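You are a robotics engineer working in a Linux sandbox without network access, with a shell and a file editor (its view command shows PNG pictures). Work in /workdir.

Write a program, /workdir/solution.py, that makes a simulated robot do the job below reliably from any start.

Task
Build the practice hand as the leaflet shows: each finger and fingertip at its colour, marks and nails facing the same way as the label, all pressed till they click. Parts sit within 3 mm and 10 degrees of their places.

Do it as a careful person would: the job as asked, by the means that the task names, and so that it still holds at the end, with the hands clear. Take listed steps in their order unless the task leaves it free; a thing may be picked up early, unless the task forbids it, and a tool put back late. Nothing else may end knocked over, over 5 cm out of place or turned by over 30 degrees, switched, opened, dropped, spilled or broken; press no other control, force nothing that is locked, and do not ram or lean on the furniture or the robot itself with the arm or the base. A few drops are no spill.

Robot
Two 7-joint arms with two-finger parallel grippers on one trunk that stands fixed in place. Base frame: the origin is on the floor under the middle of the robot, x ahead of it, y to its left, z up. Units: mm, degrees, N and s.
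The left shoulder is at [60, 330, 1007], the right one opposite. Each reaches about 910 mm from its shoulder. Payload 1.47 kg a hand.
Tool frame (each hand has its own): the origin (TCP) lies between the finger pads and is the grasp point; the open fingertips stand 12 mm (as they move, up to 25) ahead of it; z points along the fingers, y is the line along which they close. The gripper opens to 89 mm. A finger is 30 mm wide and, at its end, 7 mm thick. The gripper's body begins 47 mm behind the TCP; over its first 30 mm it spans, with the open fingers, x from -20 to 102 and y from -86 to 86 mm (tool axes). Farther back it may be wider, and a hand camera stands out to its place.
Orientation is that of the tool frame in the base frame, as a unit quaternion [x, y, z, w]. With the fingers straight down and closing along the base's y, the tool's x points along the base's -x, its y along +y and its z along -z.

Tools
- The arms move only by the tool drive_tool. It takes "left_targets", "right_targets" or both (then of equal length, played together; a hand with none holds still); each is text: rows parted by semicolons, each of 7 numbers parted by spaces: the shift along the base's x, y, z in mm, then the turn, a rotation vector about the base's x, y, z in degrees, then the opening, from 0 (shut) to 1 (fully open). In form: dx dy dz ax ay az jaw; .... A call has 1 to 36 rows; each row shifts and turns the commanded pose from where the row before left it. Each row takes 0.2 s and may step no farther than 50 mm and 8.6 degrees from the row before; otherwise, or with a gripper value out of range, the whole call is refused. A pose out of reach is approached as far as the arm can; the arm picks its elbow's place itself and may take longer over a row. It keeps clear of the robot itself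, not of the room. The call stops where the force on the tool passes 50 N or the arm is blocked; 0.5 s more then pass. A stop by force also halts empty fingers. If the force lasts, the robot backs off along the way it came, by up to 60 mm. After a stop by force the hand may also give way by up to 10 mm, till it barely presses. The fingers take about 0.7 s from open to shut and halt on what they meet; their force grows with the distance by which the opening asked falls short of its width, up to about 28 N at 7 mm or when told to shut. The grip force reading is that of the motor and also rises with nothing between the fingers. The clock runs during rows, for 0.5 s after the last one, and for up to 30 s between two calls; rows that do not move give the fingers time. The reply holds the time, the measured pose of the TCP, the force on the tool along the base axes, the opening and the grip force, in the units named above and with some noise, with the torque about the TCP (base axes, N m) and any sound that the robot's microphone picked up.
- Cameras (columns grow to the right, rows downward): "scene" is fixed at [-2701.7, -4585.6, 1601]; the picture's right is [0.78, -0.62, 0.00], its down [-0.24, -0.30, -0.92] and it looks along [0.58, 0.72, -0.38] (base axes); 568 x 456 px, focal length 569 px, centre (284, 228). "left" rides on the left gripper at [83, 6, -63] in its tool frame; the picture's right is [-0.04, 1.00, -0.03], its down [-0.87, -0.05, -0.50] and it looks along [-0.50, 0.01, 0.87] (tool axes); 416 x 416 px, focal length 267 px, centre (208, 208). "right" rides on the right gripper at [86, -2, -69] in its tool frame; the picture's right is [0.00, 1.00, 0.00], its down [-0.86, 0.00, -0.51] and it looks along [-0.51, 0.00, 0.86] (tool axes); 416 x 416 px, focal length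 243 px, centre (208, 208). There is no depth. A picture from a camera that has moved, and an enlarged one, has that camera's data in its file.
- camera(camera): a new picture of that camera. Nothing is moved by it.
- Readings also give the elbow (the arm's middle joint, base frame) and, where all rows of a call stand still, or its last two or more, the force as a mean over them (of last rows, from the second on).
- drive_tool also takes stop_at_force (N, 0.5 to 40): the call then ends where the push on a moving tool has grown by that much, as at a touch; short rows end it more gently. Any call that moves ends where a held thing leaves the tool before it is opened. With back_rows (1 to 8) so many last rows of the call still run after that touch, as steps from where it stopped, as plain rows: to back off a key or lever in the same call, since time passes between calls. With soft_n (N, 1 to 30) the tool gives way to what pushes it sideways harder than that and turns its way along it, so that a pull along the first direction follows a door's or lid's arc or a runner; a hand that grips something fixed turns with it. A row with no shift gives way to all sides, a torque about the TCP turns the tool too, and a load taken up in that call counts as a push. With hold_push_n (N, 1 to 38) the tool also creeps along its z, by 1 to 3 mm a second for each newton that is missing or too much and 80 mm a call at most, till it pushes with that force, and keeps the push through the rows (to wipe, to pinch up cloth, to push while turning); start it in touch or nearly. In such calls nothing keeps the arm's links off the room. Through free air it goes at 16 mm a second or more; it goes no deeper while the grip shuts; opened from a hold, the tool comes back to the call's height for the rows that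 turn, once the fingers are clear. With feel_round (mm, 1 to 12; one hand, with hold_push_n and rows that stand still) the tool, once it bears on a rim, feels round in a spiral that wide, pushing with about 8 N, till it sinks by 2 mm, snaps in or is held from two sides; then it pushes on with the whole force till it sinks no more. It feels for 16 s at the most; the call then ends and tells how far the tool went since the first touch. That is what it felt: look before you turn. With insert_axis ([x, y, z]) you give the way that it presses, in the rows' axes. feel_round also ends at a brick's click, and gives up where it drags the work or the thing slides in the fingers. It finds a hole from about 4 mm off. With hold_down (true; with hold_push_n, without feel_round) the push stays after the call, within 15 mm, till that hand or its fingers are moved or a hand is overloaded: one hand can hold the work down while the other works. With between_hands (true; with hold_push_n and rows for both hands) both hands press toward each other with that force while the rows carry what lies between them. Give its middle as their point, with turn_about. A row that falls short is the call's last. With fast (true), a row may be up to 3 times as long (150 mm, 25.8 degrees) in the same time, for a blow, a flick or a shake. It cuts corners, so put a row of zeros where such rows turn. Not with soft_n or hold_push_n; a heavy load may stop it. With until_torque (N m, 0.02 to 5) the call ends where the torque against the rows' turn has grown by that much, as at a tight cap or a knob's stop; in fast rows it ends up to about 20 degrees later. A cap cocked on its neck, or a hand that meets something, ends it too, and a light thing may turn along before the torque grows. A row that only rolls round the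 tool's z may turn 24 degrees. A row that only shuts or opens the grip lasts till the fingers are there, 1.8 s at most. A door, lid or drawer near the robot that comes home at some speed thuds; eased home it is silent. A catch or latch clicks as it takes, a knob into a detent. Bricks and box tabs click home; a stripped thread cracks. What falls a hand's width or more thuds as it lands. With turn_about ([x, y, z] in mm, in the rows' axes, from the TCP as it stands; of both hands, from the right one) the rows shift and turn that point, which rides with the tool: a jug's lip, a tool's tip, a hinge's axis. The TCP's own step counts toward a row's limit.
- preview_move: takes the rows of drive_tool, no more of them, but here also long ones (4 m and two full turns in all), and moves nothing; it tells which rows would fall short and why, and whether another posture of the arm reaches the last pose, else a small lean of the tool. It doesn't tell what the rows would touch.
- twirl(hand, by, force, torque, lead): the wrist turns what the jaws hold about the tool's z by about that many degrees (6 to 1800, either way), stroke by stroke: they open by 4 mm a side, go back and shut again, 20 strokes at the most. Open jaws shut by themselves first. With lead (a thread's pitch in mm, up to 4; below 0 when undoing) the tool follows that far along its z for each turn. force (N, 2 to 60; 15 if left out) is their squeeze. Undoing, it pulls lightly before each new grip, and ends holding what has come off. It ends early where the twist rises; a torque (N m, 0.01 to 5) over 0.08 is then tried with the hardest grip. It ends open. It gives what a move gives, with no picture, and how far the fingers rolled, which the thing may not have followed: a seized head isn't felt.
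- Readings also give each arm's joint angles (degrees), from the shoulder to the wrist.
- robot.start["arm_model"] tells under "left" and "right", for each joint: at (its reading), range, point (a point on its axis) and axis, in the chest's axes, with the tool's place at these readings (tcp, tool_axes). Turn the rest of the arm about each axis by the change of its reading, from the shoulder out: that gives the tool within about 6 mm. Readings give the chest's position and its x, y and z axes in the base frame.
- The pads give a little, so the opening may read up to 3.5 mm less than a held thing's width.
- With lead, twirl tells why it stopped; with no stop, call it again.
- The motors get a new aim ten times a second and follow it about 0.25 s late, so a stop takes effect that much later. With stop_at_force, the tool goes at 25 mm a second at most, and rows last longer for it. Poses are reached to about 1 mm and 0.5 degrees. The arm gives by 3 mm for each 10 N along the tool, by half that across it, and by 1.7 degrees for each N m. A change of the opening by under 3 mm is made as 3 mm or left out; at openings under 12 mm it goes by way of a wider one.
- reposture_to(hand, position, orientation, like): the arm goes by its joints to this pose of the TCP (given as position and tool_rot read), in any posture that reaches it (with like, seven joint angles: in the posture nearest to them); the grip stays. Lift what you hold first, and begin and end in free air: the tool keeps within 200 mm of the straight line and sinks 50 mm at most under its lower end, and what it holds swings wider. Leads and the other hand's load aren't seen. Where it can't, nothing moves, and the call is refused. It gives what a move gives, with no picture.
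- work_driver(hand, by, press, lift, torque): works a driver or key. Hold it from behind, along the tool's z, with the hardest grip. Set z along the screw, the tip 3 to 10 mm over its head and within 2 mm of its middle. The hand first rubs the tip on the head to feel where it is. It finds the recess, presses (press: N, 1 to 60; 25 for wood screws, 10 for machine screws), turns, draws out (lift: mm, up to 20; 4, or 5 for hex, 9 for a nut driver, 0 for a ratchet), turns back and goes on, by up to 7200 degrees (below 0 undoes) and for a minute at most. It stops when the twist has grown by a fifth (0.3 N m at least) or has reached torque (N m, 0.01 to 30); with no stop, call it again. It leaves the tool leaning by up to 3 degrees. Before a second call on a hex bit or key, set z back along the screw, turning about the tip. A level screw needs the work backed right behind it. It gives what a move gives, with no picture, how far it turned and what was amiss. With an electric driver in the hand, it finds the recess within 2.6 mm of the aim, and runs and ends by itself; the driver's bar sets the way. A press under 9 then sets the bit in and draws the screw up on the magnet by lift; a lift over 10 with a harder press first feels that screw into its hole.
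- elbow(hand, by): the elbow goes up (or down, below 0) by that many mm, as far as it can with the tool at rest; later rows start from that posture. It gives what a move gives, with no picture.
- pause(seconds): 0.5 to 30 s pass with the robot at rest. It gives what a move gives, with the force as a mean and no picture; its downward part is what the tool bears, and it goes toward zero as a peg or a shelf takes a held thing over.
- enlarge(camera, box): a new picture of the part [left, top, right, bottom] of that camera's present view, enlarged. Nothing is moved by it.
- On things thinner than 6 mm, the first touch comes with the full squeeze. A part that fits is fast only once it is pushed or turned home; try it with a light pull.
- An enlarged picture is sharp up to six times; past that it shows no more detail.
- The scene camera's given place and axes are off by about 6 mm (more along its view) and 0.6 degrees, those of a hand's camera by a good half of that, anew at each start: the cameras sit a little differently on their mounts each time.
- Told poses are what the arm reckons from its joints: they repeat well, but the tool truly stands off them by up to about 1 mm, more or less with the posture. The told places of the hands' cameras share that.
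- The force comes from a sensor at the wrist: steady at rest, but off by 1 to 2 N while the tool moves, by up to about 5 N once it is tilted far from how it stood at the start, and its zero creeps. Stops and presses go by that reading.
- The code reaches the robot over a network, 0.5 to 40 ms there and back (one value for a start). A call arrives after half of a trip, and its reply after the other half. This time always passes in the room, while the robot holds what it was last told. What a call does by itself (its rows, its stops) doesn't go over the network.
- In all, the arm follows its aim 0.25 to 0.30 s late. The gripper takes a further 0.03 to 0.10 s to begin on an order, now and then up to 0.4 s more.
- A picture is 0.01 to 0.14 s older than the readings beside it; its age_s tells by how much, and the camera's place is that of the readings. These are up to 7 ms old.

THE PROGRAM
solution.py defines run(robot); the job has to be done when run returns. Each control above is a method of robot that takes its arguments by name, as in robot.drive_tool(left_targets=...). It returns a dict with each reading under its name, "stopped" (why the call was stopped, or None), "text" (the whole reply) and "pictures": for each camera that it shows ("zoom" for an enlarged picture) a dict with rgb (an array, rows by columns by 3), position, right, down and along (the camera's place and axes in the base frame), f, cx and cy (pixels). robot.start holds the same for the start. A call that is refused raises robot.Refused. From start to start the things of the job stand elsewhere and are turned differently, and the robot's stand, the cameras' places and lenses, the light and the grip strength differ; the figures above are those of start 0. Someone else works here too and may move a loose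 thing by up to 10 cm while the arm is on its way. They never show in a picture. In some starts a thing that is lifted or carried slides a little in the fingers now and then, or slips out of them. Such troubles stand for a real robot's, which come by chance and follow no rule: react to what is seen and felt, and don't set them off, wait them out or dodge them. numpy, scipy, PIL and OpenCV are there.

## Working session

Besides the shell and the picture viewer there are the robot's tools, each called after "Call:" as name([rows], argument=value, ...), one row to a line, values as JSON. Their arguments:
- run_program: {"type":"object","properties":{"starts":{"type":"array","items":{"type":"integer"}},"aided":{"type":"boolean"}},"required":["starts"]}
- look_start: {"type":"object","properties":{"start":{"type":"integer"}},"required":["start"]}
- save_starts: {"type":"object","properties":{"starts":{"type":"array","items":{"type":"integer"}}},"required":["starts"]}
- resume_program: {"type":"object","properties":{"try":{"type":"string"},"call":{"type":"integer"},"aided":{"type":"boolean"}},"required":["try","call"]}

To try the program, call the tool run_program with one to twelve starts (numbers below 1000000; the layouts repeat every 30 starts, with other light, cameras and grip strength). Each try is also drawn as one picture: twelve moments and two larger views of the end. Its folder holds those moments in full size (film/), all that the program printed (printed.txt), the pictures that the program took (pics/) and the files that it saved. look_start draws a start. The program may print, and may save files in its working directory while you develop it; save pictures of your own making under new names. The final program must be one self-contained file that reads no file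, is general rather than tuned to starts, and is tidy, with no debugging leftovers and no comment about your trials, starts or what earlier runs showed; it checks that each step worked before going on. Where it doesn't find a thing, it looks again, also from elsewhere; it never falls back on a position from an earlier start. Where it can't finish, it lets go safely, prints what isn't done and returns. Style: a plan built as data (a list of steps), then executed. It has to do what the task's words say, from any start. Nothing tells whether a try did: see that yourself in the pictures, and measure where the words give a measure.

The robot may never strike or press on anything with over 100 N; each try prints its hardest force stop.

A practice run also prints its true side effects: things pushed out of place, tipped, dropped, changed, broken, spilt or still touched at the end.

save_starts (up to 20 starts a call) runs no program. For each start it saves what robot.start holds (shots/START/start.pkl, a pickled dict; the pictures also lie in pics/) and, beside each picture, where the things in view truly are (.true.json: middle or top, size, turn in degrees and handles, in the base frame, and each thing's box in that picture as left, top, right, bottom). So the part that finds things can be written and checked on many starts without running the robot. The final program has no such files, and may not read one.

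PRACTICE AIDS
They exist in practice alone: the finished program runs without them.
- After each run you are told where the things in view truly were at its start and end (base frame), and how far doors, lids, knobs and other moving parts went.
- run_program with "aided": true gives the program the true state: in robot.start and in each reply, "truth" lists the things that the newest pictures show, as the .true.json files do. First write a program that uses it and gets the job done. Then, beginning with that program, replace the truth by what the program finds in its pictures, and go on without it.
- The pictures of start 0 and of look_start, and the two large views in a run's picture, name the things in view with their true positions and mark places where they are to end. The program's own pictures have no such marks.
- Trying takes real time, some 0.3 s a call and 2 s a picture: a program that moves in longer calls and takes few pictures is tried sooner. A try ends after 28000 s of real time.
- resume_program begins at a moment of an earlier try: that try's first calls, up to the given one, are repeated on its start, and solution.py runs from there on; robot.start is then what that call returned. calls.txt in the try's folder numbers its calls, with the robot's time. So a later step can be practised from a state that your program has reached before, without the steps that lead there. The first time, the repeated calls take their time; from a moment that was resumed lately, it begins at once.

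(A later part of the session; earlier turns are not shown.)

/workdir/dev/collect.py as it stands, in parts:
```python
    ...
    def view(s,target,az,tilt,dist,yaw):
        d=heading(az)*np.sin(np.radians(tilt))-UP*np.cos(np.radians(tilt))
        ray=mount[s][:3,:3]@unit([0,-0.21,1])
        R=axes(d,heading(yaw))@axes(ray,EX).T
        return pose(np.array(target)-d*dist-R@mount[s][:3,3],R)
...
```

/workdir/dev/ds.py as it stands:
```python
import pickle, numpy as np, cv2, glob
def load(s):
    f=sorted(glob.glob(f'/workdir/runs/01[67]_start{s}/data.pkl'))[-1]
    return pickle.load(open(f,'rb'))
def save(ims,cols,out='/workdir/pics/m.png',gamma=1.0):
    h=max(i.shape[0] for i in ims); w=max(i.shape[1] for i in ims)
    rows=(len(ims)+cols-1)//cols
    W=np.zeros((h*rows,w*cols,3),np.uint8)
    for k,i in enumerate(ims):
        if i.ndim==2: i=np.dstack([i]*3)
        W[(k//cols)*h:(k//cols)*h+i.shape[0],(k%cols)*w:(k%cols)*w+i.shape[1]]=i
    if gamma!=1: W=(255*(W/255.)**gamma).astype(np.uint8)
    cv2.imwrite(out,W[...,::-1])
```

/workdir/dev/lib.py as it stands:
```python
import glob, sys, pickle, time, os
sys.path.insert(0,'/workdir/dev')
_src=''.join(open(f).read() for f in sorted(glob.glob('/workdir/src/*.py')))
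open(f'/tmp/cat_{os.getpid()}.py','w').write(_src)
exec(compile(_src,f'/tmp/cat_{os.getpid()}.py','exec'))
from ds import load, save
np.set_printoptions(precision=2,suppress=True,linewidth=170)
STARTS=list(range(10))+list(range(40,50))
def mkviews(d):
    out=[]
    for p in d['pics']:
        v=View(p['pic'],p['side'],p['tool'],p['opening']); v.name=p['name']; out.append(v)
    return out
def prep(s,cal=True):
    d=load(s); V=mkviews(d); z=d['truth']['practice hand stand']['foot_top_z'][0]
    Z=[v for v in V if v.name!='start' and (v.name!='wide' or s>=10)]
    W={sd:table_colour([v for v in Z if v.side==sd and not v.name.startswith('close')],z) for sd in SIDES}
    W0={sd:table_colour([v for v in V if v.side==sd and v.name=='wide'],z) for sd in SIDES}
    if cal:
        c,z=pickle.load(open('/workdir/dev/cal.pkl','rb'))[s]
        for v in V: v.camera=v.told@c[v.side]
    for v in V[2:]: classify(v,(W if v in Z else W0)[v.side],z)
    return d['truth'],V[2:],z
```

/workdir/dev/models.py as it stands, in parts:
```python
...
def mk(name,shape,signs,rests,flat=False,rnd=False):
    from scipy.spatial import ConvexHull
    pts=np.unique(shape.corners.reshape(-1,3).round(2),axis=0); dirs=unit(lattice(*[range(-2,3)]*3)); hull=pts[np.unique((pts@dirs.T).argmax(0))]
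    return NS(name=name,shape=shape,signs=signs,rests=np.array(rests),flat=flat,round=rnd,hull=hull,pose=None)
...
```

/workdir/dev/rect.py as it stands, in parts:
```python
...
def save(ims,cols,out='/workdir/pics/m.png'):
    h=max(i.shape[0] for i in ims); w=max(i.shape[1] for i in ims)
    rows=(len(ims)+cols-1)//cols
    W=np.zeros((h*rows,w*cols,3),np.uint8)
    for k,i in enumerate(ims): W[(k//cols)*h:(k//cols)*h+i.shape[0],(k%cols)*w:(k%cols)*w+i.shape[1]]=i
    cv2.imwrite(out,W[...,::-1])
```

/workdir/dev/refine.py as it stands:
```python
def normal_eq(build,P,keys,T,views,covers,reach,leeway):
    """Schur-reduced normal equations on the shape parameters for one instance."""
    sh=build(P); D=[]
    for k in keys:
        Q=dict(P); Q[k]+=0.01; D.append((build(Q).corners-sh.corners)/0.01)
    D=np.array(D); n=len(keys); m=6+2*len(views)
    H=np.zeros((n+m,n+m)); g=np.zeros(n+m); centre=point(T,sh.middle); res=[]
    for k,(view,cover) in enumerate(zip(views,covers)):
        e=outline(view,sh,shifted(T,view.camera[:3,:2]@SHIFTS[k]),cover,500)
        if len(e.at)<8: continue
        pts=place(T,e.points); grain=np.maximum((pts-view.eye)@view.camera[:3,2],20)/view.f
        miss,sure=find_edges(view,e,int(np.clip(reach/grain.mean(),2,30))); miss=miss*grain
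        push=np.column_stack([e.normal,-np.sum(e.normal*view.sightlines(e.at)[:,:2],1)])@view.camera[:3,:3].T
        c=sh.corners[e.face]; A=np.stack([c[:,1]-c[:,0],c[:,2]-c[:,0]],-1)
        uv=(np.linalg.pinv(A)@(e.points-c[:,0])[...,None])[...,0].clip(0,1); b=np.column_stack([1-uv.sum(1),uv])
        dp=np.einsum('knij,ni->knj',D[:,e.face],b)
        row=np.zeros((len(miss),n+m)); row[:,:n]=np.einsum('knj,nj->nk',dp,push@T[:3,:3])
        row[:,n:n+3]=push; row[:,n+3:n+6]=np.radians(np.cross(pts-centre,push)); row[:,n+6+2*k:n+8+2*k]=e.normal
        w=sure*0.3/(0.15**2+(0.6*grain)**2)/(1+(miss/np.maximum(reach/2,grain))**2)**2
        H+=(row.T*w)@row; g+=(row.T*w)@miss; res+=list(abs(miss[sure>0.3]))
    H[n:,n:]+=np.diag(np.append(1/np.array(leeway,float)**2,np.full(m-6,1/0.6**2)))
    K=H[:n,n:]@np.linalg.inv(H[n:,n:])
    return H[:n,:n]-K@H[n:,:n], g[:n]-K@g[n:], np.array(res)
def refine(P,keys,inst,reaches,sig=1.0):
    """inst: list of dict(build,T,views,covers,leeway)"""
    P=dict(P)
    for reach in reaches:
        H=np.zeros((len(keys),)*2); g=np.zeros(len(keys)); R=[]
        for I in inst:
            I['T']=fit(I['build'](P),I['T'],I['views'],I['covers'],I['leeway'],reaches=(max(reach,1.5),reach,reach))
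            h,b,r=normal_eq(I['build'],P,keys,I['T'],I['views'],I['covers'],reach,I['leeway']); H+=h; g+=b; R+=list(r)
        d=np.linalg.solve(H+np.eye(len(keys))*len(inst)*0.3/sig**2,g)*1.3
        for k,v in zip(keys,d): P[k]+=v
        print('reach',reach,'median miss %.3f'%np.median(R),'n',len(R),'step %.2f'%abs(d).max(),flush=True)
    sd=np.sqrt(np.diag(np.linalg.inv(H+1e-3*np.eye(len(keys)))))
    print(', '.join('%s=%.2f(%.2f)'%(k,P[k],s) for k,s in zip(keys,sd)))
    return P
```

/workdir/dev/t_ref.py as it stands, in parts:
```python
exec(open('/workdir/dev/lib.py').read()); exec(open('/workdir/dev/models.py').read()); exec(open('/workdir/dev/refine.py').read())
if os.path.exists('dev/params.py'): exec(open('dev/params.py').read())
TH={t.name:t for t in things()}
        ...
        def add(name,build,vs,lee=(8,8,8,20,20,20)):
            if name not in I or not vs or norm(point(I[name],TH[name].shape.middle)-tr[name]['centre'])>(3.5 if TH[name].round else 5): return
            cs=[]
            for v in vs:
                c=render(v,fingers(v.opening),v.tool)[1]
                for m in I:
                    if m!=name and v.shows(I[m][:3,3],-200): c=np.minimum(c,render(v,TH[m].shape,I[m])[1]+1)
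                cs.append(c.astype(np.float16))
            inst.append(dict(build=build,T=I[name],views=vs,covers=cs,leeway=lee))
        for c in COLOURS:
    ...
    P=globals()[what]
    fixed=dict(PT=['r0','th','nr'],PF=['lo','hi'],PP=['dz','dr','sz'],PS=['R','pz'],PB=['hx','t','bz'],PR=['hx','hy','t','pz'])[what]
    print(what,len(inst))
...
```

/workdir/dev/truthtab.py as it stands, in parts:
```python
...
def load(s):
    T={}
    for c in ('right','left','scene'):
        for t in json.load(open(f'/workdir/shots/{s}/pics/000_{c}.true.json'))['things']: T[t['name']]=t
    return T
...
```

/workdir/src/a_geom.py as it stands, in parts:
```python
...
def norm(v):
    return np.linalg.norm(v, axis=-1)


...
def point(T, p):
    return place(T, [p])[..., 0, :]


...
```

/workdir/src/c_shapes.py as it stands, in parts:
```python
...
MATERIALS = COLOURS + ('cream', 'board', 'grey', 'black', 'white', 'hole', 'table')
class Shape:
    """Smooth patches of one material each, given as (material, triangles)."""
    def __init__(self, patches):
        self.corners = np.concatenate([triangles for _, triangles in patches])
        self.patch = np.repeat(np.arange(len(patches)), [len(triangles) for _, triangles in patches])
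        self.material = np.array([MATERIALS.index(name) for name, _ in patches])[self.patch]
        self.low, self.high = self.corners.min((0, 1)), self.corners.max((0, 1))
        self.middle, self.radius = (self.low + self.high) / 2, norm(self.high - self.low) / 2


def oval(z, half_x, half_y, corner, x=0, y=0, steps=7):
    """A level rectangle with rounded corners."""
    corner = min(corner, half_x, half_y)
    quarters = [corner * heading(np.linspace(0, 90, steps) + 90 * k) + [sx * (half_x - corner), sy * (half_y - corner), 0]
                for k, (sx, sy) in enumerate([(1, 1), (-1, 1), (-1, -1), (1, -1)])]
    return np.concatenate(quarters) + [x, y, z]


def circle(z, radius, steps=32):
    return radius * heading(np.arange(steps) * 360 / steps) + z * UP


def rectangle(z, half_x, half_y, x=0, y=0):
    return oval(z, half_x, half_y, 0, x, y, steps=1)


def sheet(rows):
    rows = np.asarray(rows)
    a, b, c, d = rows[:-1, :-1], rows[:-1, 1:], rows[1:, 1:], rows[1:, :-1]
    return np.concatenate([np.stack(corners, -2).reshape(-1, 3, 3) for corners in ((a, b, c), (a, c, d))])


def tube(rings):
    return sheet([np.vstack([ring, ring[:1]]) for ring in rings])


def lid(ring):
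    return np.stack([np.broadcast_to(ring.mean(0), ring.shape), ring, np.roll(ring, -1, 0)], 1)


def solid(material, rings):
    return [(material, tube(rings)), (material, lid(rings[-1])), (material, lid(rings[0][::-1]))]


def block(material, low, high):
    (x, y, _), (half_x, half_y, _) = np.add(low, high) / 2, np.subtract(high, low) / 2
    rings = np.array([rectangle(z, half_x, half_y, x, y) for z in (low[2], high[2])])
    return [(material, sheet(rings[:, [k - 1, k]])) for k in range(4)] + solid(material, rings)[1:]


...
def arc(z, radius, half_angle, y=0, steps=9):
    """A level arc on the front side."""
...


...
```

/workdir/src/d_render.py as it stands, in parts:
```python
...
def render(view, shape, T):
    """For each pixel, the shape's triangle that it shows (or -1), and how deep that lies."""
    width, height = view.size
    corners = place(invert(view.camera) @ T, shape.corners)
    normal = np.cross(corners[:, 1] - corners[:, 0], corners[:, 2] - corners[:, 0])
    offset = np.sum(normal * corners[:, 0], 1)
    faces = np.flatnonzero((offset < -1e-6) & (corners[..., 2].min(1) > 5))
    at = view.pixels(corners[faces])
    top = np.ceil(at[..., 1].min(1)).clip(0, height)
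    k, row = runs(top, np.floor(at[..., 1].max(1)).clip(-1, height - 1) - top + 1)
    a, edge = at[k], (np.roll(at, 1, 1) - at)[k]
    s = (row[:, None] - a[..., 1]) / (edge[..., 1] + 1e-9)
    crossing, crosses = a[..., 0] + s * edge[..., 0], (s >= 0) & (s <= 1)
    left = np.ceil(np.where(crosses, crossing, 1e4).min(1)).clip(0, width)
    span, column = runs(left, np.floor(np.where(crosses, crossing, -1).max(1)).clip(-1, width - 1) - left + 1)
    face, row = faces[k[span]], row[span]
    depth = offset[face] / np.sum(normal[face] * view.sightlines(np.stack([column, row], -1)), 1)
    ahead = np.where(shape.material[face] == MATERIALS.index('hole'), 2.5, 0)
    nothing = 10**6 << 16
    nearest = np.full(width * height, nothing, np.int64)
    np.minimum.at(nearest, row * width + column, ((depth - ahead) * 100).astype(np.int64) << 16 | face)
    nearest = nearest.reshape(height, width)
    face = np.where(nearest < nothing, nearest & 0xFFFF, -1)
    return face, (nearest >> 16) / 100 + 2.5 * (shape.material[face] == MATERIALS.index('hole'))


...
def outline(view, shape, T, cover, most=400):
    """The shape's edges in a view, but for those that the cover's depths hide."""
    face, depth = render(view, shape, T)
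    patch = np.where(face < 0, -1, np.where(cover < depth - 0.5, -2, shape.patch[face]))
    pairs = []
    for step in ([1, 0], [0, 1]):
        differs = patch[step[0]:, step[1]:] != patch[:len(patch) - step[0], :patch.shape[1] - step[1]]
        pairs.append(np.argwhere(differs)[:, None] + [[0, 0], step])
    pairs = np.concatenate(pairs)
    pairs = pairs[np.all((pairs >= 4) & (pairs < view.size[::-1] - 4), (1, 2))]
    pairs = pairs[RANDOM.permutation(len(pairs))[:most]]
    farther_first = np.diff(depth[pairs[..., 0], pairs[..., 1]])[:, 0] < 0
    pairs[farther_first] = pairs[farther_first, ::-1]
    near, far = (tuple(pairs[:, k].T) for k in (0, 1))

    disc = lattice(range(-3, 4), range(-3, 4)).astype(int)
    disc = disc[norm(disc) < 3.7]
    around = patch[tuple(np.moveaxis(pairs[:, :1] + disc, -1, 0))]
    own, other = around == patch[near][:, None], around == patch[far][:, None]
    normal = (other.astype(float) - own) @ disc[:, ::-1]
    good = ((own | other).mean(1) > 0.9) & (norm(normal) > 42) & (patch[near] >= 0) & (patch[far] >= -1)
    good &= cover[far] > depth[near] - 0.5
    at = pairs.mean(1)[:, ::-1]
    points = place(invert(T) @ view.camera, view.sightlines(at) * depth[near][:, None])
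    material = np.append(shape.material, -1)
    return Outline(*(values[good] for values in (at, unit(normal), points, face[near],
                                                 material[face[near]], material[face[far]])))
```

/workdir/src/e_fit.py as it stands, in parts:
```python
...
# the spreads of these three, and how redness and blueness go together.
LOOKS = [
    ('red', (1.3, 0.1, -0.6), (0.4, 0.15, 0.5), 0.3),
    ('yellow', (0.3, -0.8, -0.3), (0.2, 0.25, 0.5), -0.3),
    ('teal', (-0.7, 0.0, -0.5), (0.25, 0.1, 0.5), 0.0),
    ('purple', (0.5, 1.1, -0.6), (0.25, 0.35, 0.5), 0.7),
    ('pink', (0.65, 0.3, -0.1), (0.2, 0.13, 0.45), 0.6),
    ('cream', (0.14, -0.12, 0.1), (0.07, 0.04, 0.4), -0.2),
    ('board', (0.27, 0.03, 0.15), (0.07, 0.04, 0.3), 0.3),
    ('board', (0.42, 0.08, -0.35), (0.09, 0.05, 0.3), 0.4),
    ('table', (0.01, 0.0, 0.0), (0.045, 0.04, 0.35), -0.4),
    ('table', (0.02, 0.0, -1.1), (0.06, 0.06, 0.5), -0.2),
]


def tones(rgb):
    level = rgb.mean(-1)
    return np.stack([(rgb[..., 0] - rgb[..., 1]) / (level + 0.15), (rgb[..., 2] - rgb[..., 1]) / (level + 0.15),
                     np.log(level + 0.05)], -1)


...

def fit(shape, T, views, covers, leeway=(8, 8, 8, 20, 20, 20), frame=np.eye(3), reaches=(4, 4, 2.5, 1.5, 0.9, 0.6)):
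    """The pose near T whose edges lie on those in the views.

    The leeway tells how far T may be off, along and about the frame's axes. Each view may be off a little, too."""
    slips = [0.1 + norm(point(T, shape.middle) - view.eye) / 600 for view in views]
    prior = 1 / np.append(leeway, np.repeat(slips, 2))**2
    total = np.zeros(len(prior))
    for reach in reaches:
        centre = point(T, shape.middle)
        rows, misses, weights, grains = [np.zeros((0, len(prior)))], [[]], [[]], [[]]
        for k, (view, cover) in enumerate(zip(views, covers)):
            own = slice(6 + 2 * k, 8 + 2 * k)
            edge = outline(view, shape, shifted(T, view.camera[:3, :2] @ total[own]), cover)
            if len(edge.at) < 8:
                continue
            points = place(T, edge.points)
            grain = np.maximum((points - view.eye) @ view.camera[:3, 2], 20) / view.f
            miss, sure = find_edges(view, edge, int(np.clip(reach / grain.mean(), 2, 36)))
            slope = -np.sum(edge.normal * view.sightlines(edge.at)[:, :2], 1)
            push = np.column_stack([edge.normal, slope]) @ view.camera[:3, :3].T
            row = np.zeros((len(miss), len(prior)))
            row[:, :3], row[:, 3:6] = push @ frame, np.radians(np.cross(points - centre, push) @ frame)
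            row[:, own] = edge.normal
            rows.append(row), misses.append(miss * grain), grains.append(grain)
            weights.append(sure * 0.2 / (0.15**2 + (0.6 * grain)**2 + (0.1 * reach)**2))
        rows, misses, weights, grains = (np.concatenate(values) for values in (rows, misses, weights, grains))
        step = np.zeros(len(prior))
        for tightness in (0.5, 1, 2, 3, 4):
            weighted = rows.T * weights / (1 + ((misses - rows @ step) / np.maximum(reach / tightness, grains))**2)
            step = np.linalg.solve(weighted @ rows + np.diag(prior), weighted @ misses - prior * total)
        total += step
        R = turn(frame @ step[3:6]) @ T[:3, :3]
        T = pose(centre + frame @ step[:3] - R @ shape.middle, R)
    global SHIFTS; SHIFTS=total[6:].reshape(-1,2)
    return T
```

```bash
cd /workdir && export OMP_NUM_THREADS=1 OPENBLAS_NUM_THREADS=1 && python3 - <<'E'
s=open('src/e_fit.py').read()
a=s.index("LOOKS = ["); b=s.index("def tones")
s=s[:a]+'''LOOKS = [
    ('red', (1.05, 0.05, -0.7), (0.26, 0.08, 0.45), 0.1),
    ('yellow', (0.27, -0.62, -0.3), (0.08, 0.17, 0.45), 0.0),
    ('teal', (-0.6, -0.01, -0.55), (0.19, 0.06, 0.45), 0.1),
    ('purple', (0.42, 0.62, -0.7), (0.1, 0.17, 0.5), 0.7),
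    ('pink', (0.49, 0.15, -0.05), (0.08, 0.055, 0.25), 0.5),
    ('pink', (0.6, 0.19, -0.7), (0.11, 0.08, 0.4), 0.5),
    ('cream', (0.105, -0.09, 0.1), (0.04, 0.025, 0.3), 0.2),
    ('cream', (0.15, -0.085, -0.55), (0.08, 0.035, 0.35), 0.1),
    ('board', (0.25, 0.03, 0.05), (0.04, 0.027, 0.25), 0.3),
    ('board', (0.31, 0.055, -0.6), (0.05, 0.035, 0.3), 0.3),
    ('table', (0.01, 0.0, 0.0), (0.035, 0.022, 0.3), -0.5),
    ('table', (0.08, 0.02, -0.35), (0.06, 0.022, 0.3), 0.5),
    ('table', (0.01, 0.01, -1.2), (0.05, 0.035, 0.55), 0.0),
]


'''+s[b:]
s=s.replace("""    slips = [0.1 + norm(point(T, shape.middle) - view.eye) / 600 for view in views]
    prior = 1 / np.append(leeway, np.repeat(slips, 2))**2
""","""    slips = [norm(point(T, shape.middle) - view.eye) * slip * np.array([1, 1, 3]) for view in views]
    prior = 1 / np.append(leeway, slips)**2
""").replace("reaches=(4, 4, 2.5, 1.5, 0.9, 0.6)):","reaches=(4, 4, 2.5, 1.5, 0.9, 0.6), slip=0.002):")
s=s.replace("own = slice(6 + 2 * k, 8 + 2 * k)","own = slice(6 + 3 * k, 9 + 3 * k)").replace("view.camera[:3, :2] @ total[own]","view.camera[:3, :3] @ total[own]")
s=s.replace("row[:, own] = edge.normal","row[:, own] = push @ view.camera[:3, :3]").replace("reshape(-1,2)","reshape(-1,3)")
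open('src/e_fit.py','w').write(s)
s=open('dev/refine.py').read()
s=s.replace("m=6+2*len(views)","m=6+3*len(views)").replace("view.camera[:3,:2]@SHIFTS[k]","view.camera[:3,:3]@SHIFTS[k]").replace("row[:,n+6+2*k:n+8+2*k]=e.normal","row[:,n+6+3*k:n+9+3*k]=push@view.camera[:3,:3]")
s=s.replace("reach,leeway):\n    \"\"\"Schur","reach,leeway,true):\n    \"\"\"Schur")
s=s.replace("np.full(m-6,1/0.6**2)))","np.full(m-6,1/0.6**2)))\n    g[n+6:]-=SHIFTS.ravel()/.6**2; H[n:n+3,n:n+3]+=np.eye(3)*4; g[n:n+3]+=4*(true-centre); global DZ; DZ.append([(centre-true)[2],SHIFTS[:,2].mean()])")
s=s.replace("reach,I['leeway']); H+=h","reach,I['leeway'],I['true']); H+=h").replace("g=np.zeros(len(keys)); R=[]","g=np.zeros(len(keys)); R=[]; global DZ; DZ=[]").replace("abs(d).max(),flush","abs(d).max(),'dz',np.mean(DZ,0),flush").replace("*1.3","*1.0")
open('dev/refine.py','w').write(s)
s=open('dev/t_ref.py').read()
s=s.replace("leeway=lee))","leeway=lee,true=np.array(tr[name]['centre'])+[0,0,z-tr['practice hand stand']['foot_top_z'][0]]))").replace("(3.5 if TH[name].round else 5)","6").replace("PT=['r0','th','nr']","PT=['th','nr','sx','sy']").replace("PF=['lo','hi']","PF=[]").replace("PP=['dz','dr','sz']","PP=[]").replace("PS=['R','pz']","PS=['pz']")
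open('dev/t_ref.py','w').write(s)
s=open('src/c_shapes.py').read()
a=s.index("def block"); b=s.index("def arc")
s=s[:a]+'''def prism(material, rings):
    rings = np.array(rings)
    return [(material, sheet(rings[:, [k - 1, k]])) for k in range(4)] + solid(material, rings)[1:]


def block(material, low, high):
    (x, y, _), (half_x, half_y, _) = np.add(low, high) / 2, np.subtract(high, low) / 2
    return prism(material, [rectangle(z, half_x, half_y, x, y) for z in (low[2], high[2])])


def peg(material, half_x, half_y, root, end, chamfer, x=0, y=0):
    way = 1 if end > root else -1
    return prism(material, [rectangle(z, half_x - cut, half_y - cut, x, y)
                            for z, cut in ((root, 0), (end - way * chamfer, 0), (end, chamfer))][::way])


'''+s[b:]
open('src/c_shapes.py','w').write(s)
s=open('dev/models.py').read()
a=s.index("PF=dict"); b=s.index("FAR=")
s=s[:a]+'''PF=dict(r0=9.,r1=8.5,r2=9.,r3=8.2,r4=8.5,r5=8.,w1=.37,w2=.49,w3=.57,w4=.66,px=4.3,py=2.95,tx=3.4,ty=1.95,m0=2.1,m1=14.,ma=46.,lo=12.,hi=8.,c0=.8,c1=.6,
   red=35.,yellow=51.,teal=60.,purple=55.,pink=40.)
def finger(P,c):
    L=P[c]
    prof=[(0,P['r0'])]+[(P['w%d'%k]*L,P['r%d'%k]) for k in range(1,5)]+[(L,P['r5'])]
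    return Shape(solid('cream',[circle(z,r) for z,r in prof])+peg(c,P['px'],P['py'],0,-P['lo'],P['c0'])+peg(c,P['tx'],P['ty'],L,L+P['hi'],P['c1'])
       +[(c,sheet([arc(z,np.interp(z,*zip(*prof))+0.15,P['ma']) for z in (P['m0'],P['m1'])]))])
PT=dict(sx=3.6,sy=2.3,r0=8.,r1=7.94,z1=15.1,r2=6.6,z2=20.3,r3=3.,z3=23.5,th=1.,nr=8.6,
        n0=3.6,a0=31.,n1=8.2,a1=59.,n2=17.2,a2=61.,n3=26.2,a3=53.,n4=32.1,a4=31.,n5=35.,a5=8.)
def tip(P,c):
    body=solid('cream',[circle(0,P['r0'])]+[circle(P['z%d'%k],P['r%d'%k]) for k in range(1,4)])
    rows=[(P['n%d'%k],P['a%d'%k],P.get('y%d'%k,0)) for k in range(6)]
    rings=[np.vstack([arc(z,P['nr'],a,y),arc(z,P['nr']-P['th'],a,y)[::-1]]) for z,a,y in rows]
    return Shape(body+[(c,tube(rings)),('hole',lid(rectangle(-.02,P['sx'],P['sy'])[::-1]))])
PZ=[0,18,28,45,62,80,100,112]
PP={}
for z,hx,hy in zip(PZ,[27.8,27.2,28.7,36.5,43,46,47.1,46.7],[18.9,18.6,18.6,17.6,16.2,15,13.5,12]):
    PP['x%d'%z]=float(hx);PP['y%d'%z]=float(hy)
TZ=[26,40,52,66]
for z,x,hx,hy in zip(TZ,[-23,-39.6,-54.2,-65.6],[6.5,19.9,22.4,14.4],[5.8,14.3,13.4,11.2]):
    PP['tc%d'%z]=float(x);PP['tx%d'%z]=float(hx);PP['ty%d'%z]=float(hy)
PP.update(sx=4.6,sy=3.4,pitch=23.,thx=-68.,thz=68.,top=112.)
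def palm(P):
    body=solid('cream',[oval(z if z<112 else P['top'],P['x%d'%z],P['y%d'%z],99) for z in PZ])
    stub=solid('cream',[oval(z if z<66 else P['thz'],P['tx%d'%z],P['ty%d'%z],99,P['tc%d'%z]) for z in TZ])
    S=[(k*P['pitch'],P['top']) for k in (-1.5,-.5,.5,1.5)]+[(P['thx'],P['thz'])]
    return Shape(body+stub+[('hole',lid(rectangle(z+.02,P['sx'],P['sy'],x))) for x,z in S]+[('hole',lid(rectangle(-.02,12.2,7.2)[::-1]))])
PS=dict(R=62.,z1=14.5,R2=58.3,z2=18.,cx=29.,cy=20.,cc=18.,cz=23.,px=12.,py=7.,pz=46.,ch=1.4,lx=32.3,ly=8.3,l0=-36.1)
def stand(P):
    return Shape(solid('black',[circle(0,P['R'],48),circle(P['z1'],P['R'],48),circle(P['z2'],P['R2'],48)])
        +solid('grey',[oval(z,P['cx'],P['cy'],P['cc']) for z in (P['z2'],P['cz'])])+peg('grey',P['px'],P['py'],P['cz'],P['pz'],P['ch'])
        +[('white',lid(rectangle(P['z2']+0.2,P['lx'],P['ly'],0,P['l0'])))])
PB=dict(hx=135.,hy=85.,c=12.,t=6.,bx=117.7,by=11.5,b0=40.8,bz=19.,bc=2.,p0=-37.6,pp=45.,ph=13.,px=3.2,py=1.8,hp=50.,sx=4.8,sy=3.4)
def board(P):
    return Shape(solid('board',[oval(z,P['hx'],P['hy'],P['c']) for z in (0,P['t'])])
      +solid('grey',[oval(z,P['bx'],P['by'],P['bc'],0,P['b0']) for z in (P['t'],P['bz'])])
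      +sum([peg('grey',P['px'],P['py'],P['t'],P['ph'],.3,k*P['pp'],P['p0']) for k in range(-2,3)],[])
      +[('hole',lid(rectangle(P['bz']+.02,P['sx'],P['sy'],k*P['hp'],P['b0']))) for k in range(-2,3)])
PR=dict(hx=90.,hy=60.,c=12.,t=6.,px=8.5,py=5.,pz=18.,x=17.,y=0.)
def greyboard(P):
    return Shape(solid('grey',[oval(z,P['hx'],P['hy'],P['c']) for z in (0,P['t'])])+peg('grey',P['px'],P['py'],P['t'],P['pz'],1,P['x'],P['y']))
'''+s[b:]
open('dev/models.py','w').write(s)
s=open('src/d_render.py').read()
s=s.replace("    farther_first = np.diff(depth[pairs[..., 0], pairs[..., 1]])[:, 0] < 0\n","    rank = depth - shape.ahead[face]\n    farther_first = np.diff(rank[pairs[..., 0], pairs[..., 1]])[:, 0] < 0\n")
s=s.replace("    ahead = np.where(shape.material[face] == MATERIALS.index('hole'), 2.5, 0)\n","").replace("((depth - ahead) * 100)","((depth - shape.ahead[face]) * 100)").replace("2.5 * (shape.material[face] == MATERIALS.index('hole'))","shape.ahead[face]")
open('src/d_render.py','w').write(s)
s=open('src/c_shapes.py').read()
s=s.replace("        self.low, self.high =","        self.ahead = np.where(self.material == MATERIALS.index('hole'), 1.5, 0)\n        self.low, self.high =")
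open('src/c_shapes.py','w').write(s)
E
echo > dev/params.py
(python3 dev/t_inst.py 0 1 2 3 4 5 6 7 8 9 > /tmp/a.txt 2>&1 &); python3 dev/t_inst.py 40 41 42 43 44 45 46 47 48 49 > /tmp/b.txt 2>&1; sleep 5; head -4 /tmp/a.txt; head -4 /tmp/b.txt
(python3 dev/t_ref.py PT PP PS > /tmp/a.txt 2>&1 &); python3 dev/t_ref.py PF PB PR > /tmp/b.txt 2>&1; sleep 10; grep -v "^reach [2345]" /tmp/a.txt /tmp/b.txt -h
```

```text
0 1.5 q0.33 | 0.6 q0.63 | 1.0 q0.98 | 1.4 q0.67 | 1.8 q0.81 | 1.1 q0.86 | 1.3 q0.77 | 1.1 q0.78 | 1.6 q0.72 | 1.3 q0.76 | 0.7 q0.90 | 1.1 q0.77 | 1.6 q0.76 | 0.8 q0.71
1 1.6 q0.32 | 1.5 q0.11 | 1.1 q-0.00 | 1.9 q-0.29 | 2.5 q0.55 | 2.0 q0.81 | 2.2 q0.66 | 1.6 q0.71 | 2.6 q0.71 | 2.3 q0.56 | 2.3 q0.66 | 2.7 q0.67 | 1.4 q0.80 | 1.3 q0.70
2 1.0 q0.26 | 0.6 q0.49 | 1.1 q0.96 | 0.6 q0.64 | 3.6 q0.48 | 1.8 q0.93 | 1.1 q0.89 | 1.5 q0.78 | 1.1 q0.75 | 1.5 q0.25 | 1.0 q0.87 | 1.6 q0.70 | 1.0 q0.79 | 0.5 q0.78
3 1.2 q0.38 | 0.5 q0.47 | 0.5 q0.06 | 0.8 q0.71 | 1.8 q0.69 | 2.0 q0.80 | 1.2 q0.59 | 1.7 q0.65 | 1.0 q0.56 | 0.8 q-0.07 | 0.8 q0.70 | 1.8 q0.55 | 0.7 q0.70 | 0.6 q0.66
40 1.9 q0.41 | 1.8 q0.46 | 1.0 q0.98 | 1.2 q0.65 | 2.7 q0.66 | 1.2 q0.87 | 1.5 q0.77 | 1.0 q0.77 | 2.0 q0.64 | 3.1 q0.64 | 1.7 q0.83 | 2.9 q0.71 | 0.9 q0.71 | 2.2 q0.51
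41 1.2 q0.40 | 0.7 q0.38 | 1.6 q0.92 | 1.1 q0.57 | 2.1 q0.57 | 2.1 q0.89 | 1.0 q0.84 | 2.3 q0.80 | 2.0 q0.81 | 2.0 q0.45 | 0.9 q0.88 | 2.0 q0.82 | 1.5 q0.80 | 1.8 q0.74
42 1.8 q0.36 | 1.8 q0.68 | 1.3 q0.96 | 1.8 q0.63 | 2.7 q0.58 | 2.4 q0.86 | 2.1 q0.79 | 1.6 q0.78 | 1.5 q0.74 | 2.0 q0.69 | 1.4 q0.83 | 0.9 q0.62 | 1.7 q0.80 | 1.9 q0.63
43 2.0 q0.46 | 1.5 q0.49 | 1.3 q0.87 | 2.1 q0.79 | 2.9 q0.72 | 1.5 q0.78 | 2.0 q0.78 | 1.4 q0.73 | 1.7 q0.71 | 2.3 q0.32 | 2.5 q0.80 | 2.7 q0.63 | 1.4 q0.69 | 1.6 q0.81
PT 38
reach 1.5 median miss 0.089 n 32347 step 0.69 dz [ 0.13 -0.03]
reach 1 median miss 0.083 n 31963 step 0.47 dz [ 0.09 -0.01]
reach 1 median miss 0.083 n 31984 step 0.40 dz [-0.06  0.04]
reach 0.7 median miss 0.081 n 31543 step 0.31 dz [-0.01  0.02]
reach 0.6 median miss 0.081 n 31487 step 0.21 dz [-0.08  0.03]
reach 0.5 median miss 0.080 n 31476 step 0.19 dz [-0.07  0.03]
r0=8.00(0.01), r1=8.03(0.01), z1=15.23(0.08), r2=6.66(0.03), z2=20.20(0.05), r3=3.09(0.02), z3=23.46(0.02), n0=3.33(0.07), a0=32.46(0.82), n1=8.48(0.07), a1=62.29(0.21), n2=17.97(0.12), a2=63.88(0.17), n3=26.20(0.10), a3=54.12(0.30), n4=32.15(0.10), a4=31.33(0.51), n5=35.03(0.03), a5=7.52(0.57)
PP 19
reach 1.5 median miss 0.157 n 19030 step 0.30 dz [0.3  0.08]
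reach 1 median miss 0.150 n 18743 step 0.22 dz [0.29 0.08]
reach 1 median miss 0.150 n 18750 step 0.15 dz [0.19 0.07]
x0=27.93(0.04), y0=18.77(0.08), x18=27.33(0.03), y18=19.14(0.18), x28=28.73(0.04), y28=18.16(0.17), x45=36.61(0.04), y45=17.54(0.10), x62=43.12(0.04), y62=16.14(0.12), x80=46.13(0.03), y80=15.07(0.11), x100=47.22(0.03), y100=13.26(0.16), x112=46.81(0.04), y112=11.98(0.02), tc26=-20.58(0.49), tx26=7.96(0.50), ty26=6.74(0.40), tc40=-39.33(0.08), tx40=20.01(0.07), ty40=14.08(0.10), tc52=-53.95(0.07), tx52=23.37(0.06), ty52=13.34(0.10), tc66=-63.66(0.09), tx66=16.51(0.09), ty66=11.11(0.06), sx=4.71(0.03), sy=3.16(0.02), pitch=22.94(0.03), thx=-66.98(0.11), thz=68.23(0.04), top=112.19(0.05)
PS 20
reach 1.5 median miss 0.119 n 17083 step 0.32 dz [ 0.02 -0.28]
reach 1 median miss 0.114 n 16627 step 0.13 dz [ 0.08 -0.26]
reach 1 median miss 0.112 n 16520 step 0.04 dz [ 0.12 -0.22]
R=61.84(0.03), z1=14.24(0.15), R2=58.16(0.02), z2=17.69(0.12), cx=28.98(0.06), cy=19.97(0.05), cc=17.99(0.17), cz=22.26(0.16), px=11.81(0.12), py=6.63(0.11), ch=0.78(0.12), lx=32.29(0.03), ly=8.27(0.01), l0=-36.07(0.02)
PF 41
reach 1.5 median miss 0.073 n 28065 step 0.21 dz [-0.12  0.03]
reach 1 median miss 0.064 n 27916 step 0.14 dz [ 0.15 -0.01]
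reach 1 median miss 0.062 n 27829 step 0.13 dz [0.02 0.02]
reach 0.7 median miss 0.061 n 27378 step 0.08 dz [0.   0.03]
reach 0.6 median miss 0.060 n 27561 step 0.07 dz [-0.01  0.03]
reach 0.5 median miss 0.060 n 27543 step 0.09 dz [-0.03  0.04]
r0=9.07(0.01), r1=8.57(0.01), r2=9.03(0.01), r3=7.92(0.02), r4=8.72(0.01), r5=8.03(0.01), w1=0.37(0.00), w2=0.50(0.00), w3=0.58(0.00), w4=0.66(0.00), px=4.21(0.02), py=2.94(0.01), tx=3.27(0.02), ty=1.89(0.01), m0=2.16(0.04), m1=13.93(0.04), ma=46.84(0.20), lo=11.97(0.03), hi=8.86(0.03), c0=1.03(0.05), c1=0.64(0.02), red=34.11(0.04), yellow=50.06(0.05), teal=58.78(0.12), purple=54.12(0.58), pink=39.05(0.05)
PB 20
reach 1.5 median miss 0.226 n 13312 step 0.12 dz [-0.67 -0.18]
reach 1 median miss 0.218 n 13077 step 0.11 dz [-0.66 -0.18]
hy=84.76(0.02), c=12.08(0.12), bx=117.73(0.10), by=12.24(0.03), b0=40.20(0.03), bc=2.14(0.41), p0=-39.58(0.27), pp=45.57(0.41), ph=12.88(0.99), px=2.67(0.45), py=1.78(0.31), hp=50.00(0.05), sx=5.07(0.05), sy=3.45(0.06)
PR 20
reach 1.5 median miss 0.195 n 4909 step 1.04 dz [-1.14  0.45]
reach 1 median miss 0.193 n 4960 step 0.92 dz [-1.32  0.49]
c=12.39(0.14), px=8.82(0.18), py=4.18(0.14), x=22.44(0.20), y=-0.18(0.14)
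```

```bash
cd /workdir && export OMP_NUM_THREADS=1 OPENBLAS_NUM_THREADS=1 && cat >> dev/lib.py <<'E'
PAL=np.array([(255,0,0),(255,220,0),(0,200,180),(150,0,255),(255,0,200),(255,255,200),(0,90,255),(0,200,0),(0,0,0),(0,0,0),(0,0,0),(70,70,70)],float)
def shares(v): return (v.share/255@PAL[:v.share.shape[2]]).clip(0,255).astype(np.uint8)
E
cat > /tmp/v1.py <<'E'
exec(open('/workdir/dev/lib.py').read()); exec(open('/workdir/dev/models.py').read()); exec(open('dev/params.py').read())
ims=[]
for s,names in [(1,['palm','palm']),(3,['palm','board']),(43,['wide','board'])]:
    tr,V,z=prep(s)
    for n in names:
        v=[v for v in V if v.name==n][-1 if n!='board' else 1]; V.remove(v); ims+=[v.rgb,shares(v)]
save(ims,4)
E
python3 /tmp/v1.py
```

```text
(no output)
```

View /workdir/pics/m.png

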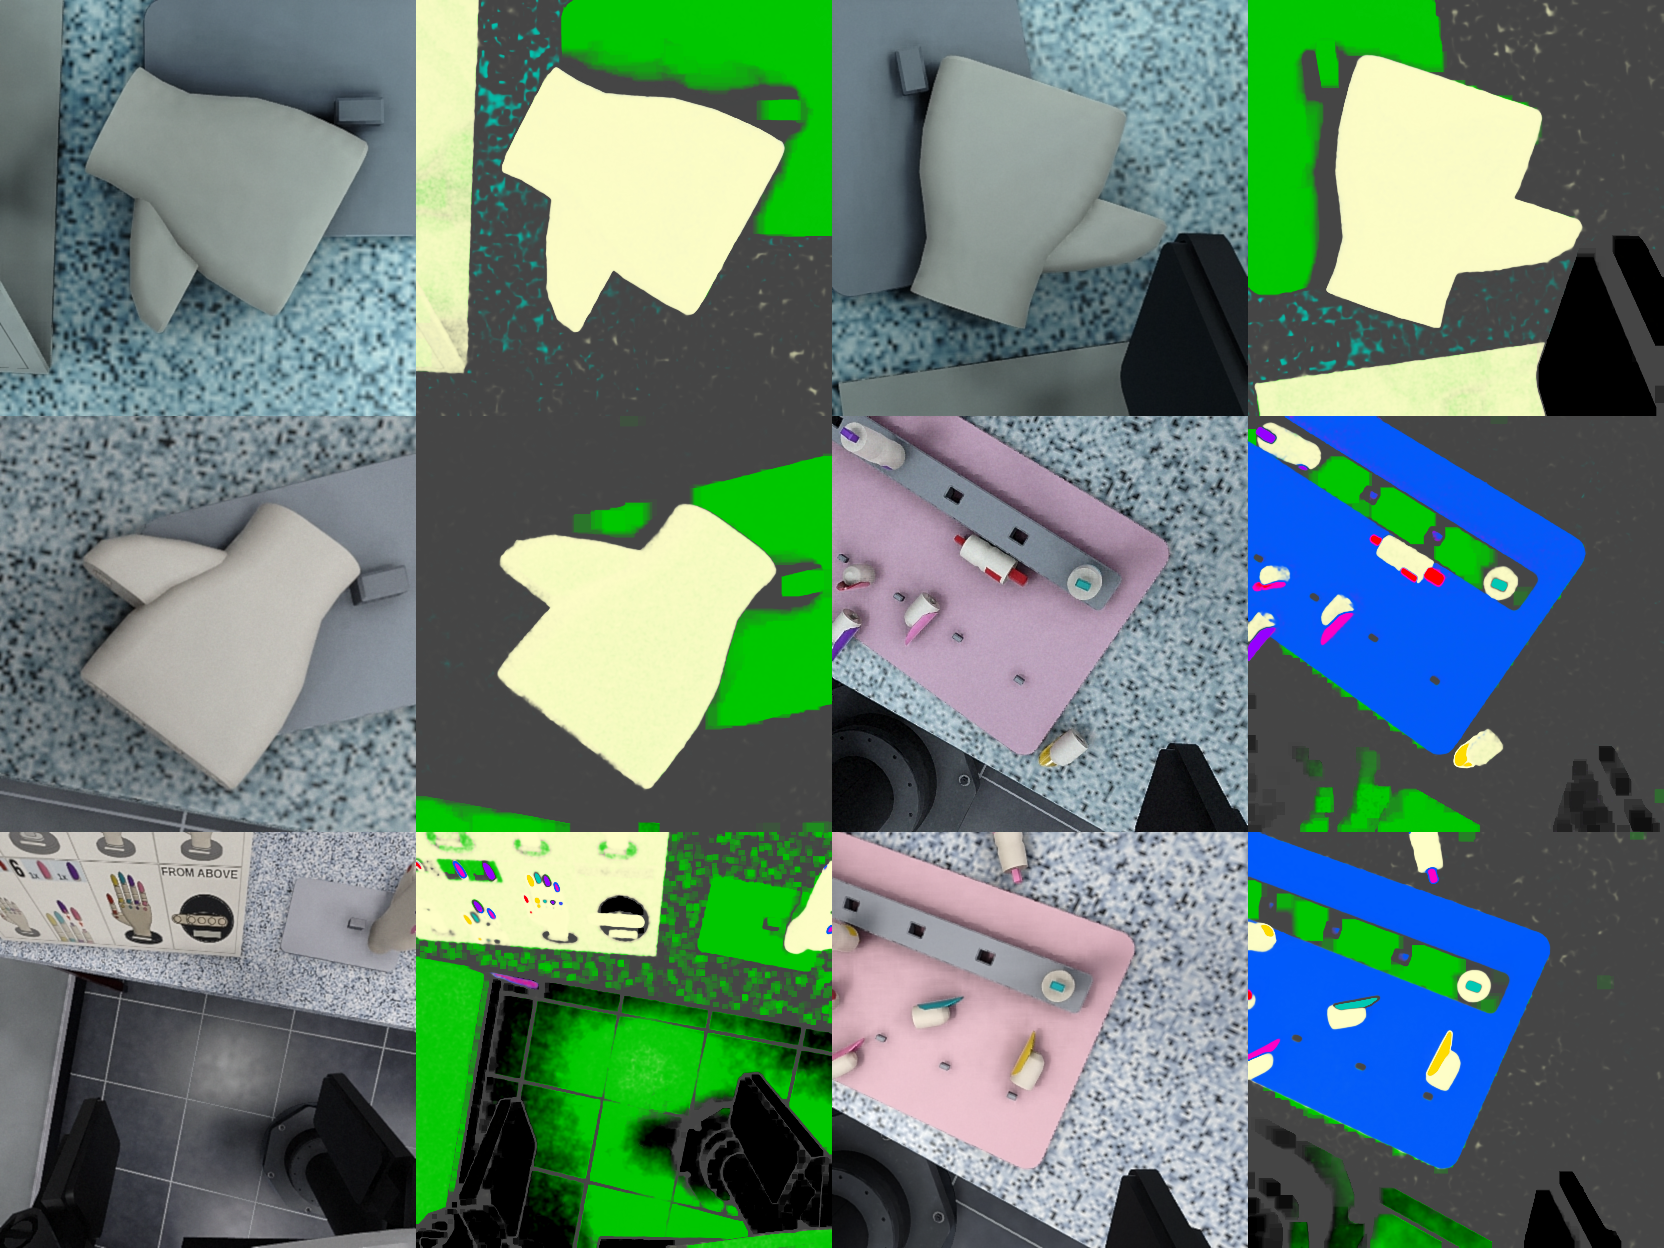

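```bash
cd /workdir && cat dev/base1.py | head -60; python3 - <<'E'
import pickle
TR=pickle.load(open('dev/truths.pkl','rb'))
for s in TR:
    t=TR[s].get('practice hand leaflet'); print(s,t and (t['centre'],t['size'],t['yaw']),TR[s]['plastic palm']['centre'],TR[s]['plastic palm']['tilt'],sorted({round(t['tilt']) for n,t in TR[s].items() if 'finger' in n or 'thumb' in n}))
names={}
for s in TR:
    for n,t in TR[s].items():
        if 'size' in t and 'foot_top_z' in t and 'centre' in t and t['foot_top_z'][1]>850: names.setdefault(n,[]).append((*t['centre'][:2],t['foot_top_z'][1]))
import numpy as np
for n,v in names.items():
    v=np.array(v); k=np.argmin(np.hypot(v[:,0]-500,v[:,1])); 
    if np.hypot(v[k,0]-500,v[k,1])<900: print(n,len(v),v[k])
d=pickle.load(open('shots/0/start.pkl','rb')); print(d.keys()); print([j['range'] for j in d['arm_model']['left']['joints']] if 'joints' in d['arm_model']['left'] else d['arm_model']['left'])
E
```

```text
import numpy as np, cv2, time, os, sys, pickle
from scipy.spatial.transform import Rotation as Rot
UP=np.array([0,0,1.])
def unit(v):
    v=np.asarray(v,float); return v/np.linalg.norm(v)
def frame(z,x):
    z=unit(z); x=np.asarray(x,float); x=unit(x-z*(x@z)); return np.column_stack([x,np.cross(z,x),z])
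def hd(deg): return np.array([np.cos(np.radians(deg)),np.sin(np.radians(deg)),0])
def rz(deg): return Rot.from_euler('z',deg,degrees=True).as_matrix()
def wrap(a): return (a+180)%360-180
DOWN=np.diag([1.,-1,-1])
def split(R):
    z=R[:,2]; ax=np.cross(-UP,z); s=np.linalg.norm(ax)
    v=ax/s*np.arctan2(s,-z[2]) if s>1e-9 else np.zeros(3)
    R0=Rot.from_rotvec(-v).as_matrix()@R
    return v,np.degrees(np.arctan2(R0[1,0],R0[0,0]))
def join(v,yaw): return Rot.from_rotvec(v).as_matrix()@rz(yaw)@DOWN
class Arm:
    def __init__(s,robot,side):
        s.r=robot; s.side=side; s.upd(robot.start); s.jaw=s.last[side+'_opening']/89
        s.sh=np.array([60,330 if side=='left' else -330,1007.])
        pic=robot.start['pictures'].get(side)
        if pic is None: pic=robot.camera(camera=side)['pictures'][side]
        s.cp=s.R.T@(np.array(pic['position'])-s.p)
        s.cR=s.R.T@np.column_stack([pic['right'],pic['down'],pic['along']])
        s.log=[]
    def upd(s,rep):
        s.p=np.array(rep[s.side+'_position']); s.R=Rot.from_quat(rep[s.side+'_tool_rot']).as_matrix(); s.last=rep
        s.q=np.array(rep[s.side+'_joint angles']); s.F=np.array(rep[s.side+'_wrist_force'])
    def azim(s,p): return np.degrees(np.arctan2(p[1]-s.sh[1],p[0]-s.sh[0]))
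    def rows(s,rows,**kw):
        rep=s.r.drive_tool(**{s.side+'_targets':';'.join(' '.join('%.3f'%v for v in r) for r in rows)},**kw)
        s.upd(rep); return rep
    def go(s,p,R=None,jaw=None,step=45,**kw):
        if R is None: R=s.R
        if jaw is not None: s.jaw=jaw
        p=np.array(p,float)
        v0,y0=split(s.R); v1,y1=split(R)
        j7=s.q[6]*(1 if s.side=='left' else -1)
        r0=j7+wrap(y0-s.azim(s.p)-j7); r1=wrap(y1-s.azim(p))
        y0=r0+s.azim(s.p); y1=r1+s.azim(p)
        if abs(wrap(y1-y0))<15: y1=y0+wrap(y1-y0)
        n=int(max(1,np.ceil(np.linalg.norm(p-s.p)/step),np.ceil((abs(y1-y0)+np.degrees(np.linalg.norm(v1-v0)))/8)))
        rows=[];Rp=s.R
        for k in range(1,n+1):
            Rk=join(v0+(v1-v0)*k/n,y0+(y1-y0)*k/n)
            rows.append([*((p-s.p)/n),*Rot.from_matrix(Rk@Rp.T).as_rotvec(degrees=True),s.jaw]); Rp=Rk
        for i in range(0,n,36): rep=s.rows(rows[i:i+36],**kw)
        if 'out of reach' in rep['text']: print('REACH',[l for l in rep['text'].split('\n') if 'reach' in l])
        return rep
    def grip(s,mm):
        s.jaw=mm/89; return s.rows([[0,0,0,0,0,0,s.jaw]])
    def look(s,target,dist,along,down):
        along=unit(along); down=np.asarray(down,float); down=unit(down-along*(down@along))
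        C=np.column_stack([np.cross(down,along),down,along])
        R=C@s.cR.T
        p=np.array(target)-along*dist-R@s.cp
        return s.go(p,R)
    def shot(s,name,target=None,size=None):
        if target is None: rep=s.r.camera(camera=s.side); pic=rep['pictures'][s.side]
0 None [687.0, 431.0, 779.0] 94 [0, 90, 91]
1 ([580.0, 650.0, 894.0], [420.0, 193.0, 265.0], -90.0) [572.0, 364.0, 784.0] 94 [0, 90, 91]
2 ([689.0, 573.0, 902.0], [420.0, 193.0, 265.0], -90.0) [665.0, 180.0, 831.0] 0 [0, 90, 108]
3 ([751.0, 557.0, 896.0], [420.0, 193.0, 265.0], -98.0) [656.0, 244.0, 786.0] 94 [0, 76, 90, 91]
4 ([746.0, 622.0, 900.0], [420.0, 193.0, 265.0], -103.0) [763.0, 304.0, 785.0] 91 [0, 90, 91]
5 None [643.0, 391.0, 781.0] 94 [0, 90, 91]
6 None [625.0, 392.0, 781.0] 94 [0, 90, 91]
7 None [530.0, 466.0, 781.0] 94 [0, 90, 91]
8 ([629.0, 670.0, 886.0], [420.0, 193.0, 265.0], -85.0) [650.0, 353.0, 776.0] 94 [0, 90, 91]
9 None [488.0, 408.0, 782.0] 97 [0, 90, 91]
40 None [736.0, 368.0, 791.0] 94 [0, 90, 91]
41 None [527.0, 455.0, 812.0] 0 [0, 90, 91, 106]
42 ([606.0, 848.0, 886.0], [420.0, 193.0, 265.0], -84.0) [544.0, 430.0, 776.0] 94 [0, 90, 91]
43 ([820.0, 516.0, 887.0], [420.0, 193.0, 265.0], -99.0) [722.0, 100.0, 817.0] 0 [0, 90, 91]
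44 ([808.0, 563.0, 900.0], [420.0, 193.0, 265.0], -103.0) [749.0, 256.0, 790.0] 94 [0, 90, 91]
45 ([686.0, 696.0, 899.0], [420.0, 193.0, 265.0], -97.0) [644.0, 419.0, 789.0] 94 [0, 90, 91]
46 None [635.0, 453.0, 791.0] 94 [0, 90, 91]
47 ([641.0, 684.0, 884.0], [420.0, 193.0, 265.0], -87.0) [697.0, 332.0, 774.0] 94 [0, 90, 91]
48 None [632.0, 344.0, 791.0] 94 [0, 90, 91]
49 ([739.0, 687.0, 886.0], [420.0, 193.0, 265.0], -98.0) [748.0, 227.0, 816.0] 0 [0, 90, 91, 101]
practice hand leaflet 11 [ 689.  573. 1034.]
plastic palm 4 [722. 100. 873.]
plastic long finger 7 [ 622. -103.  855.]
plastic ring finger 4 [639. -76. 851.]
dict_keys(['stopped', 'text', 't', 'left_position', 'left_tool_rot', 'left_wrist_force', 'left_torque', 'left_opening', 'left_grasp_force', 'left_joint angles', 'left_elbow', 'right_position', 'right_tool_rot', 'right_wrist_force', 'right_torque', 'right_opening', 'right_grasp_force', 'right_joint angles', 'right_elbow', 'chest position', 'chest axes', 'pictures', 'arm_model'])
{'at': [72.23, -25.98, -43.56, 126.47, -18.27, 73.82, -142.95], 'range': [[-175.0, 175.0], [-116.0, 118.0], [-175.0, 175.0], [-3.0, 181.0], [-175.0, 175.0], [-95.0, 178.0], [-175.0, 175.0]], 'point': [[60.0, 330.0, 0.0], [60.0, 330.0, 0.0], [20.8, 452.2, 263.4], [65.7, 430.7, 280.1], [359.5, 239.9, 255.1], [359.5, 239.9, 255.1], [420.1, 194.2, 158.1]], 'axis': [[0.0, 0.0, -1.0], [0.9523, 0.3052, 0.0], [0.1337, -0.4172, -0.8989], [0.501, 0.8111, -0.3019], [-0.7671, 0.5777, 0.2791], [0.6014, 0.7989, -0.0008], [0.0008, 0.0004, 1.0]], 'slides': [False, False, False, False, False, False, False], 'tcp': [420.0, 194.1, 8.3], 'tool_axes': [[-1.0, -0.0014, 0.0008], [-0.0014, 1.0, -0.0004], [-0.0008, -0.0004, -1.0]]}
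```

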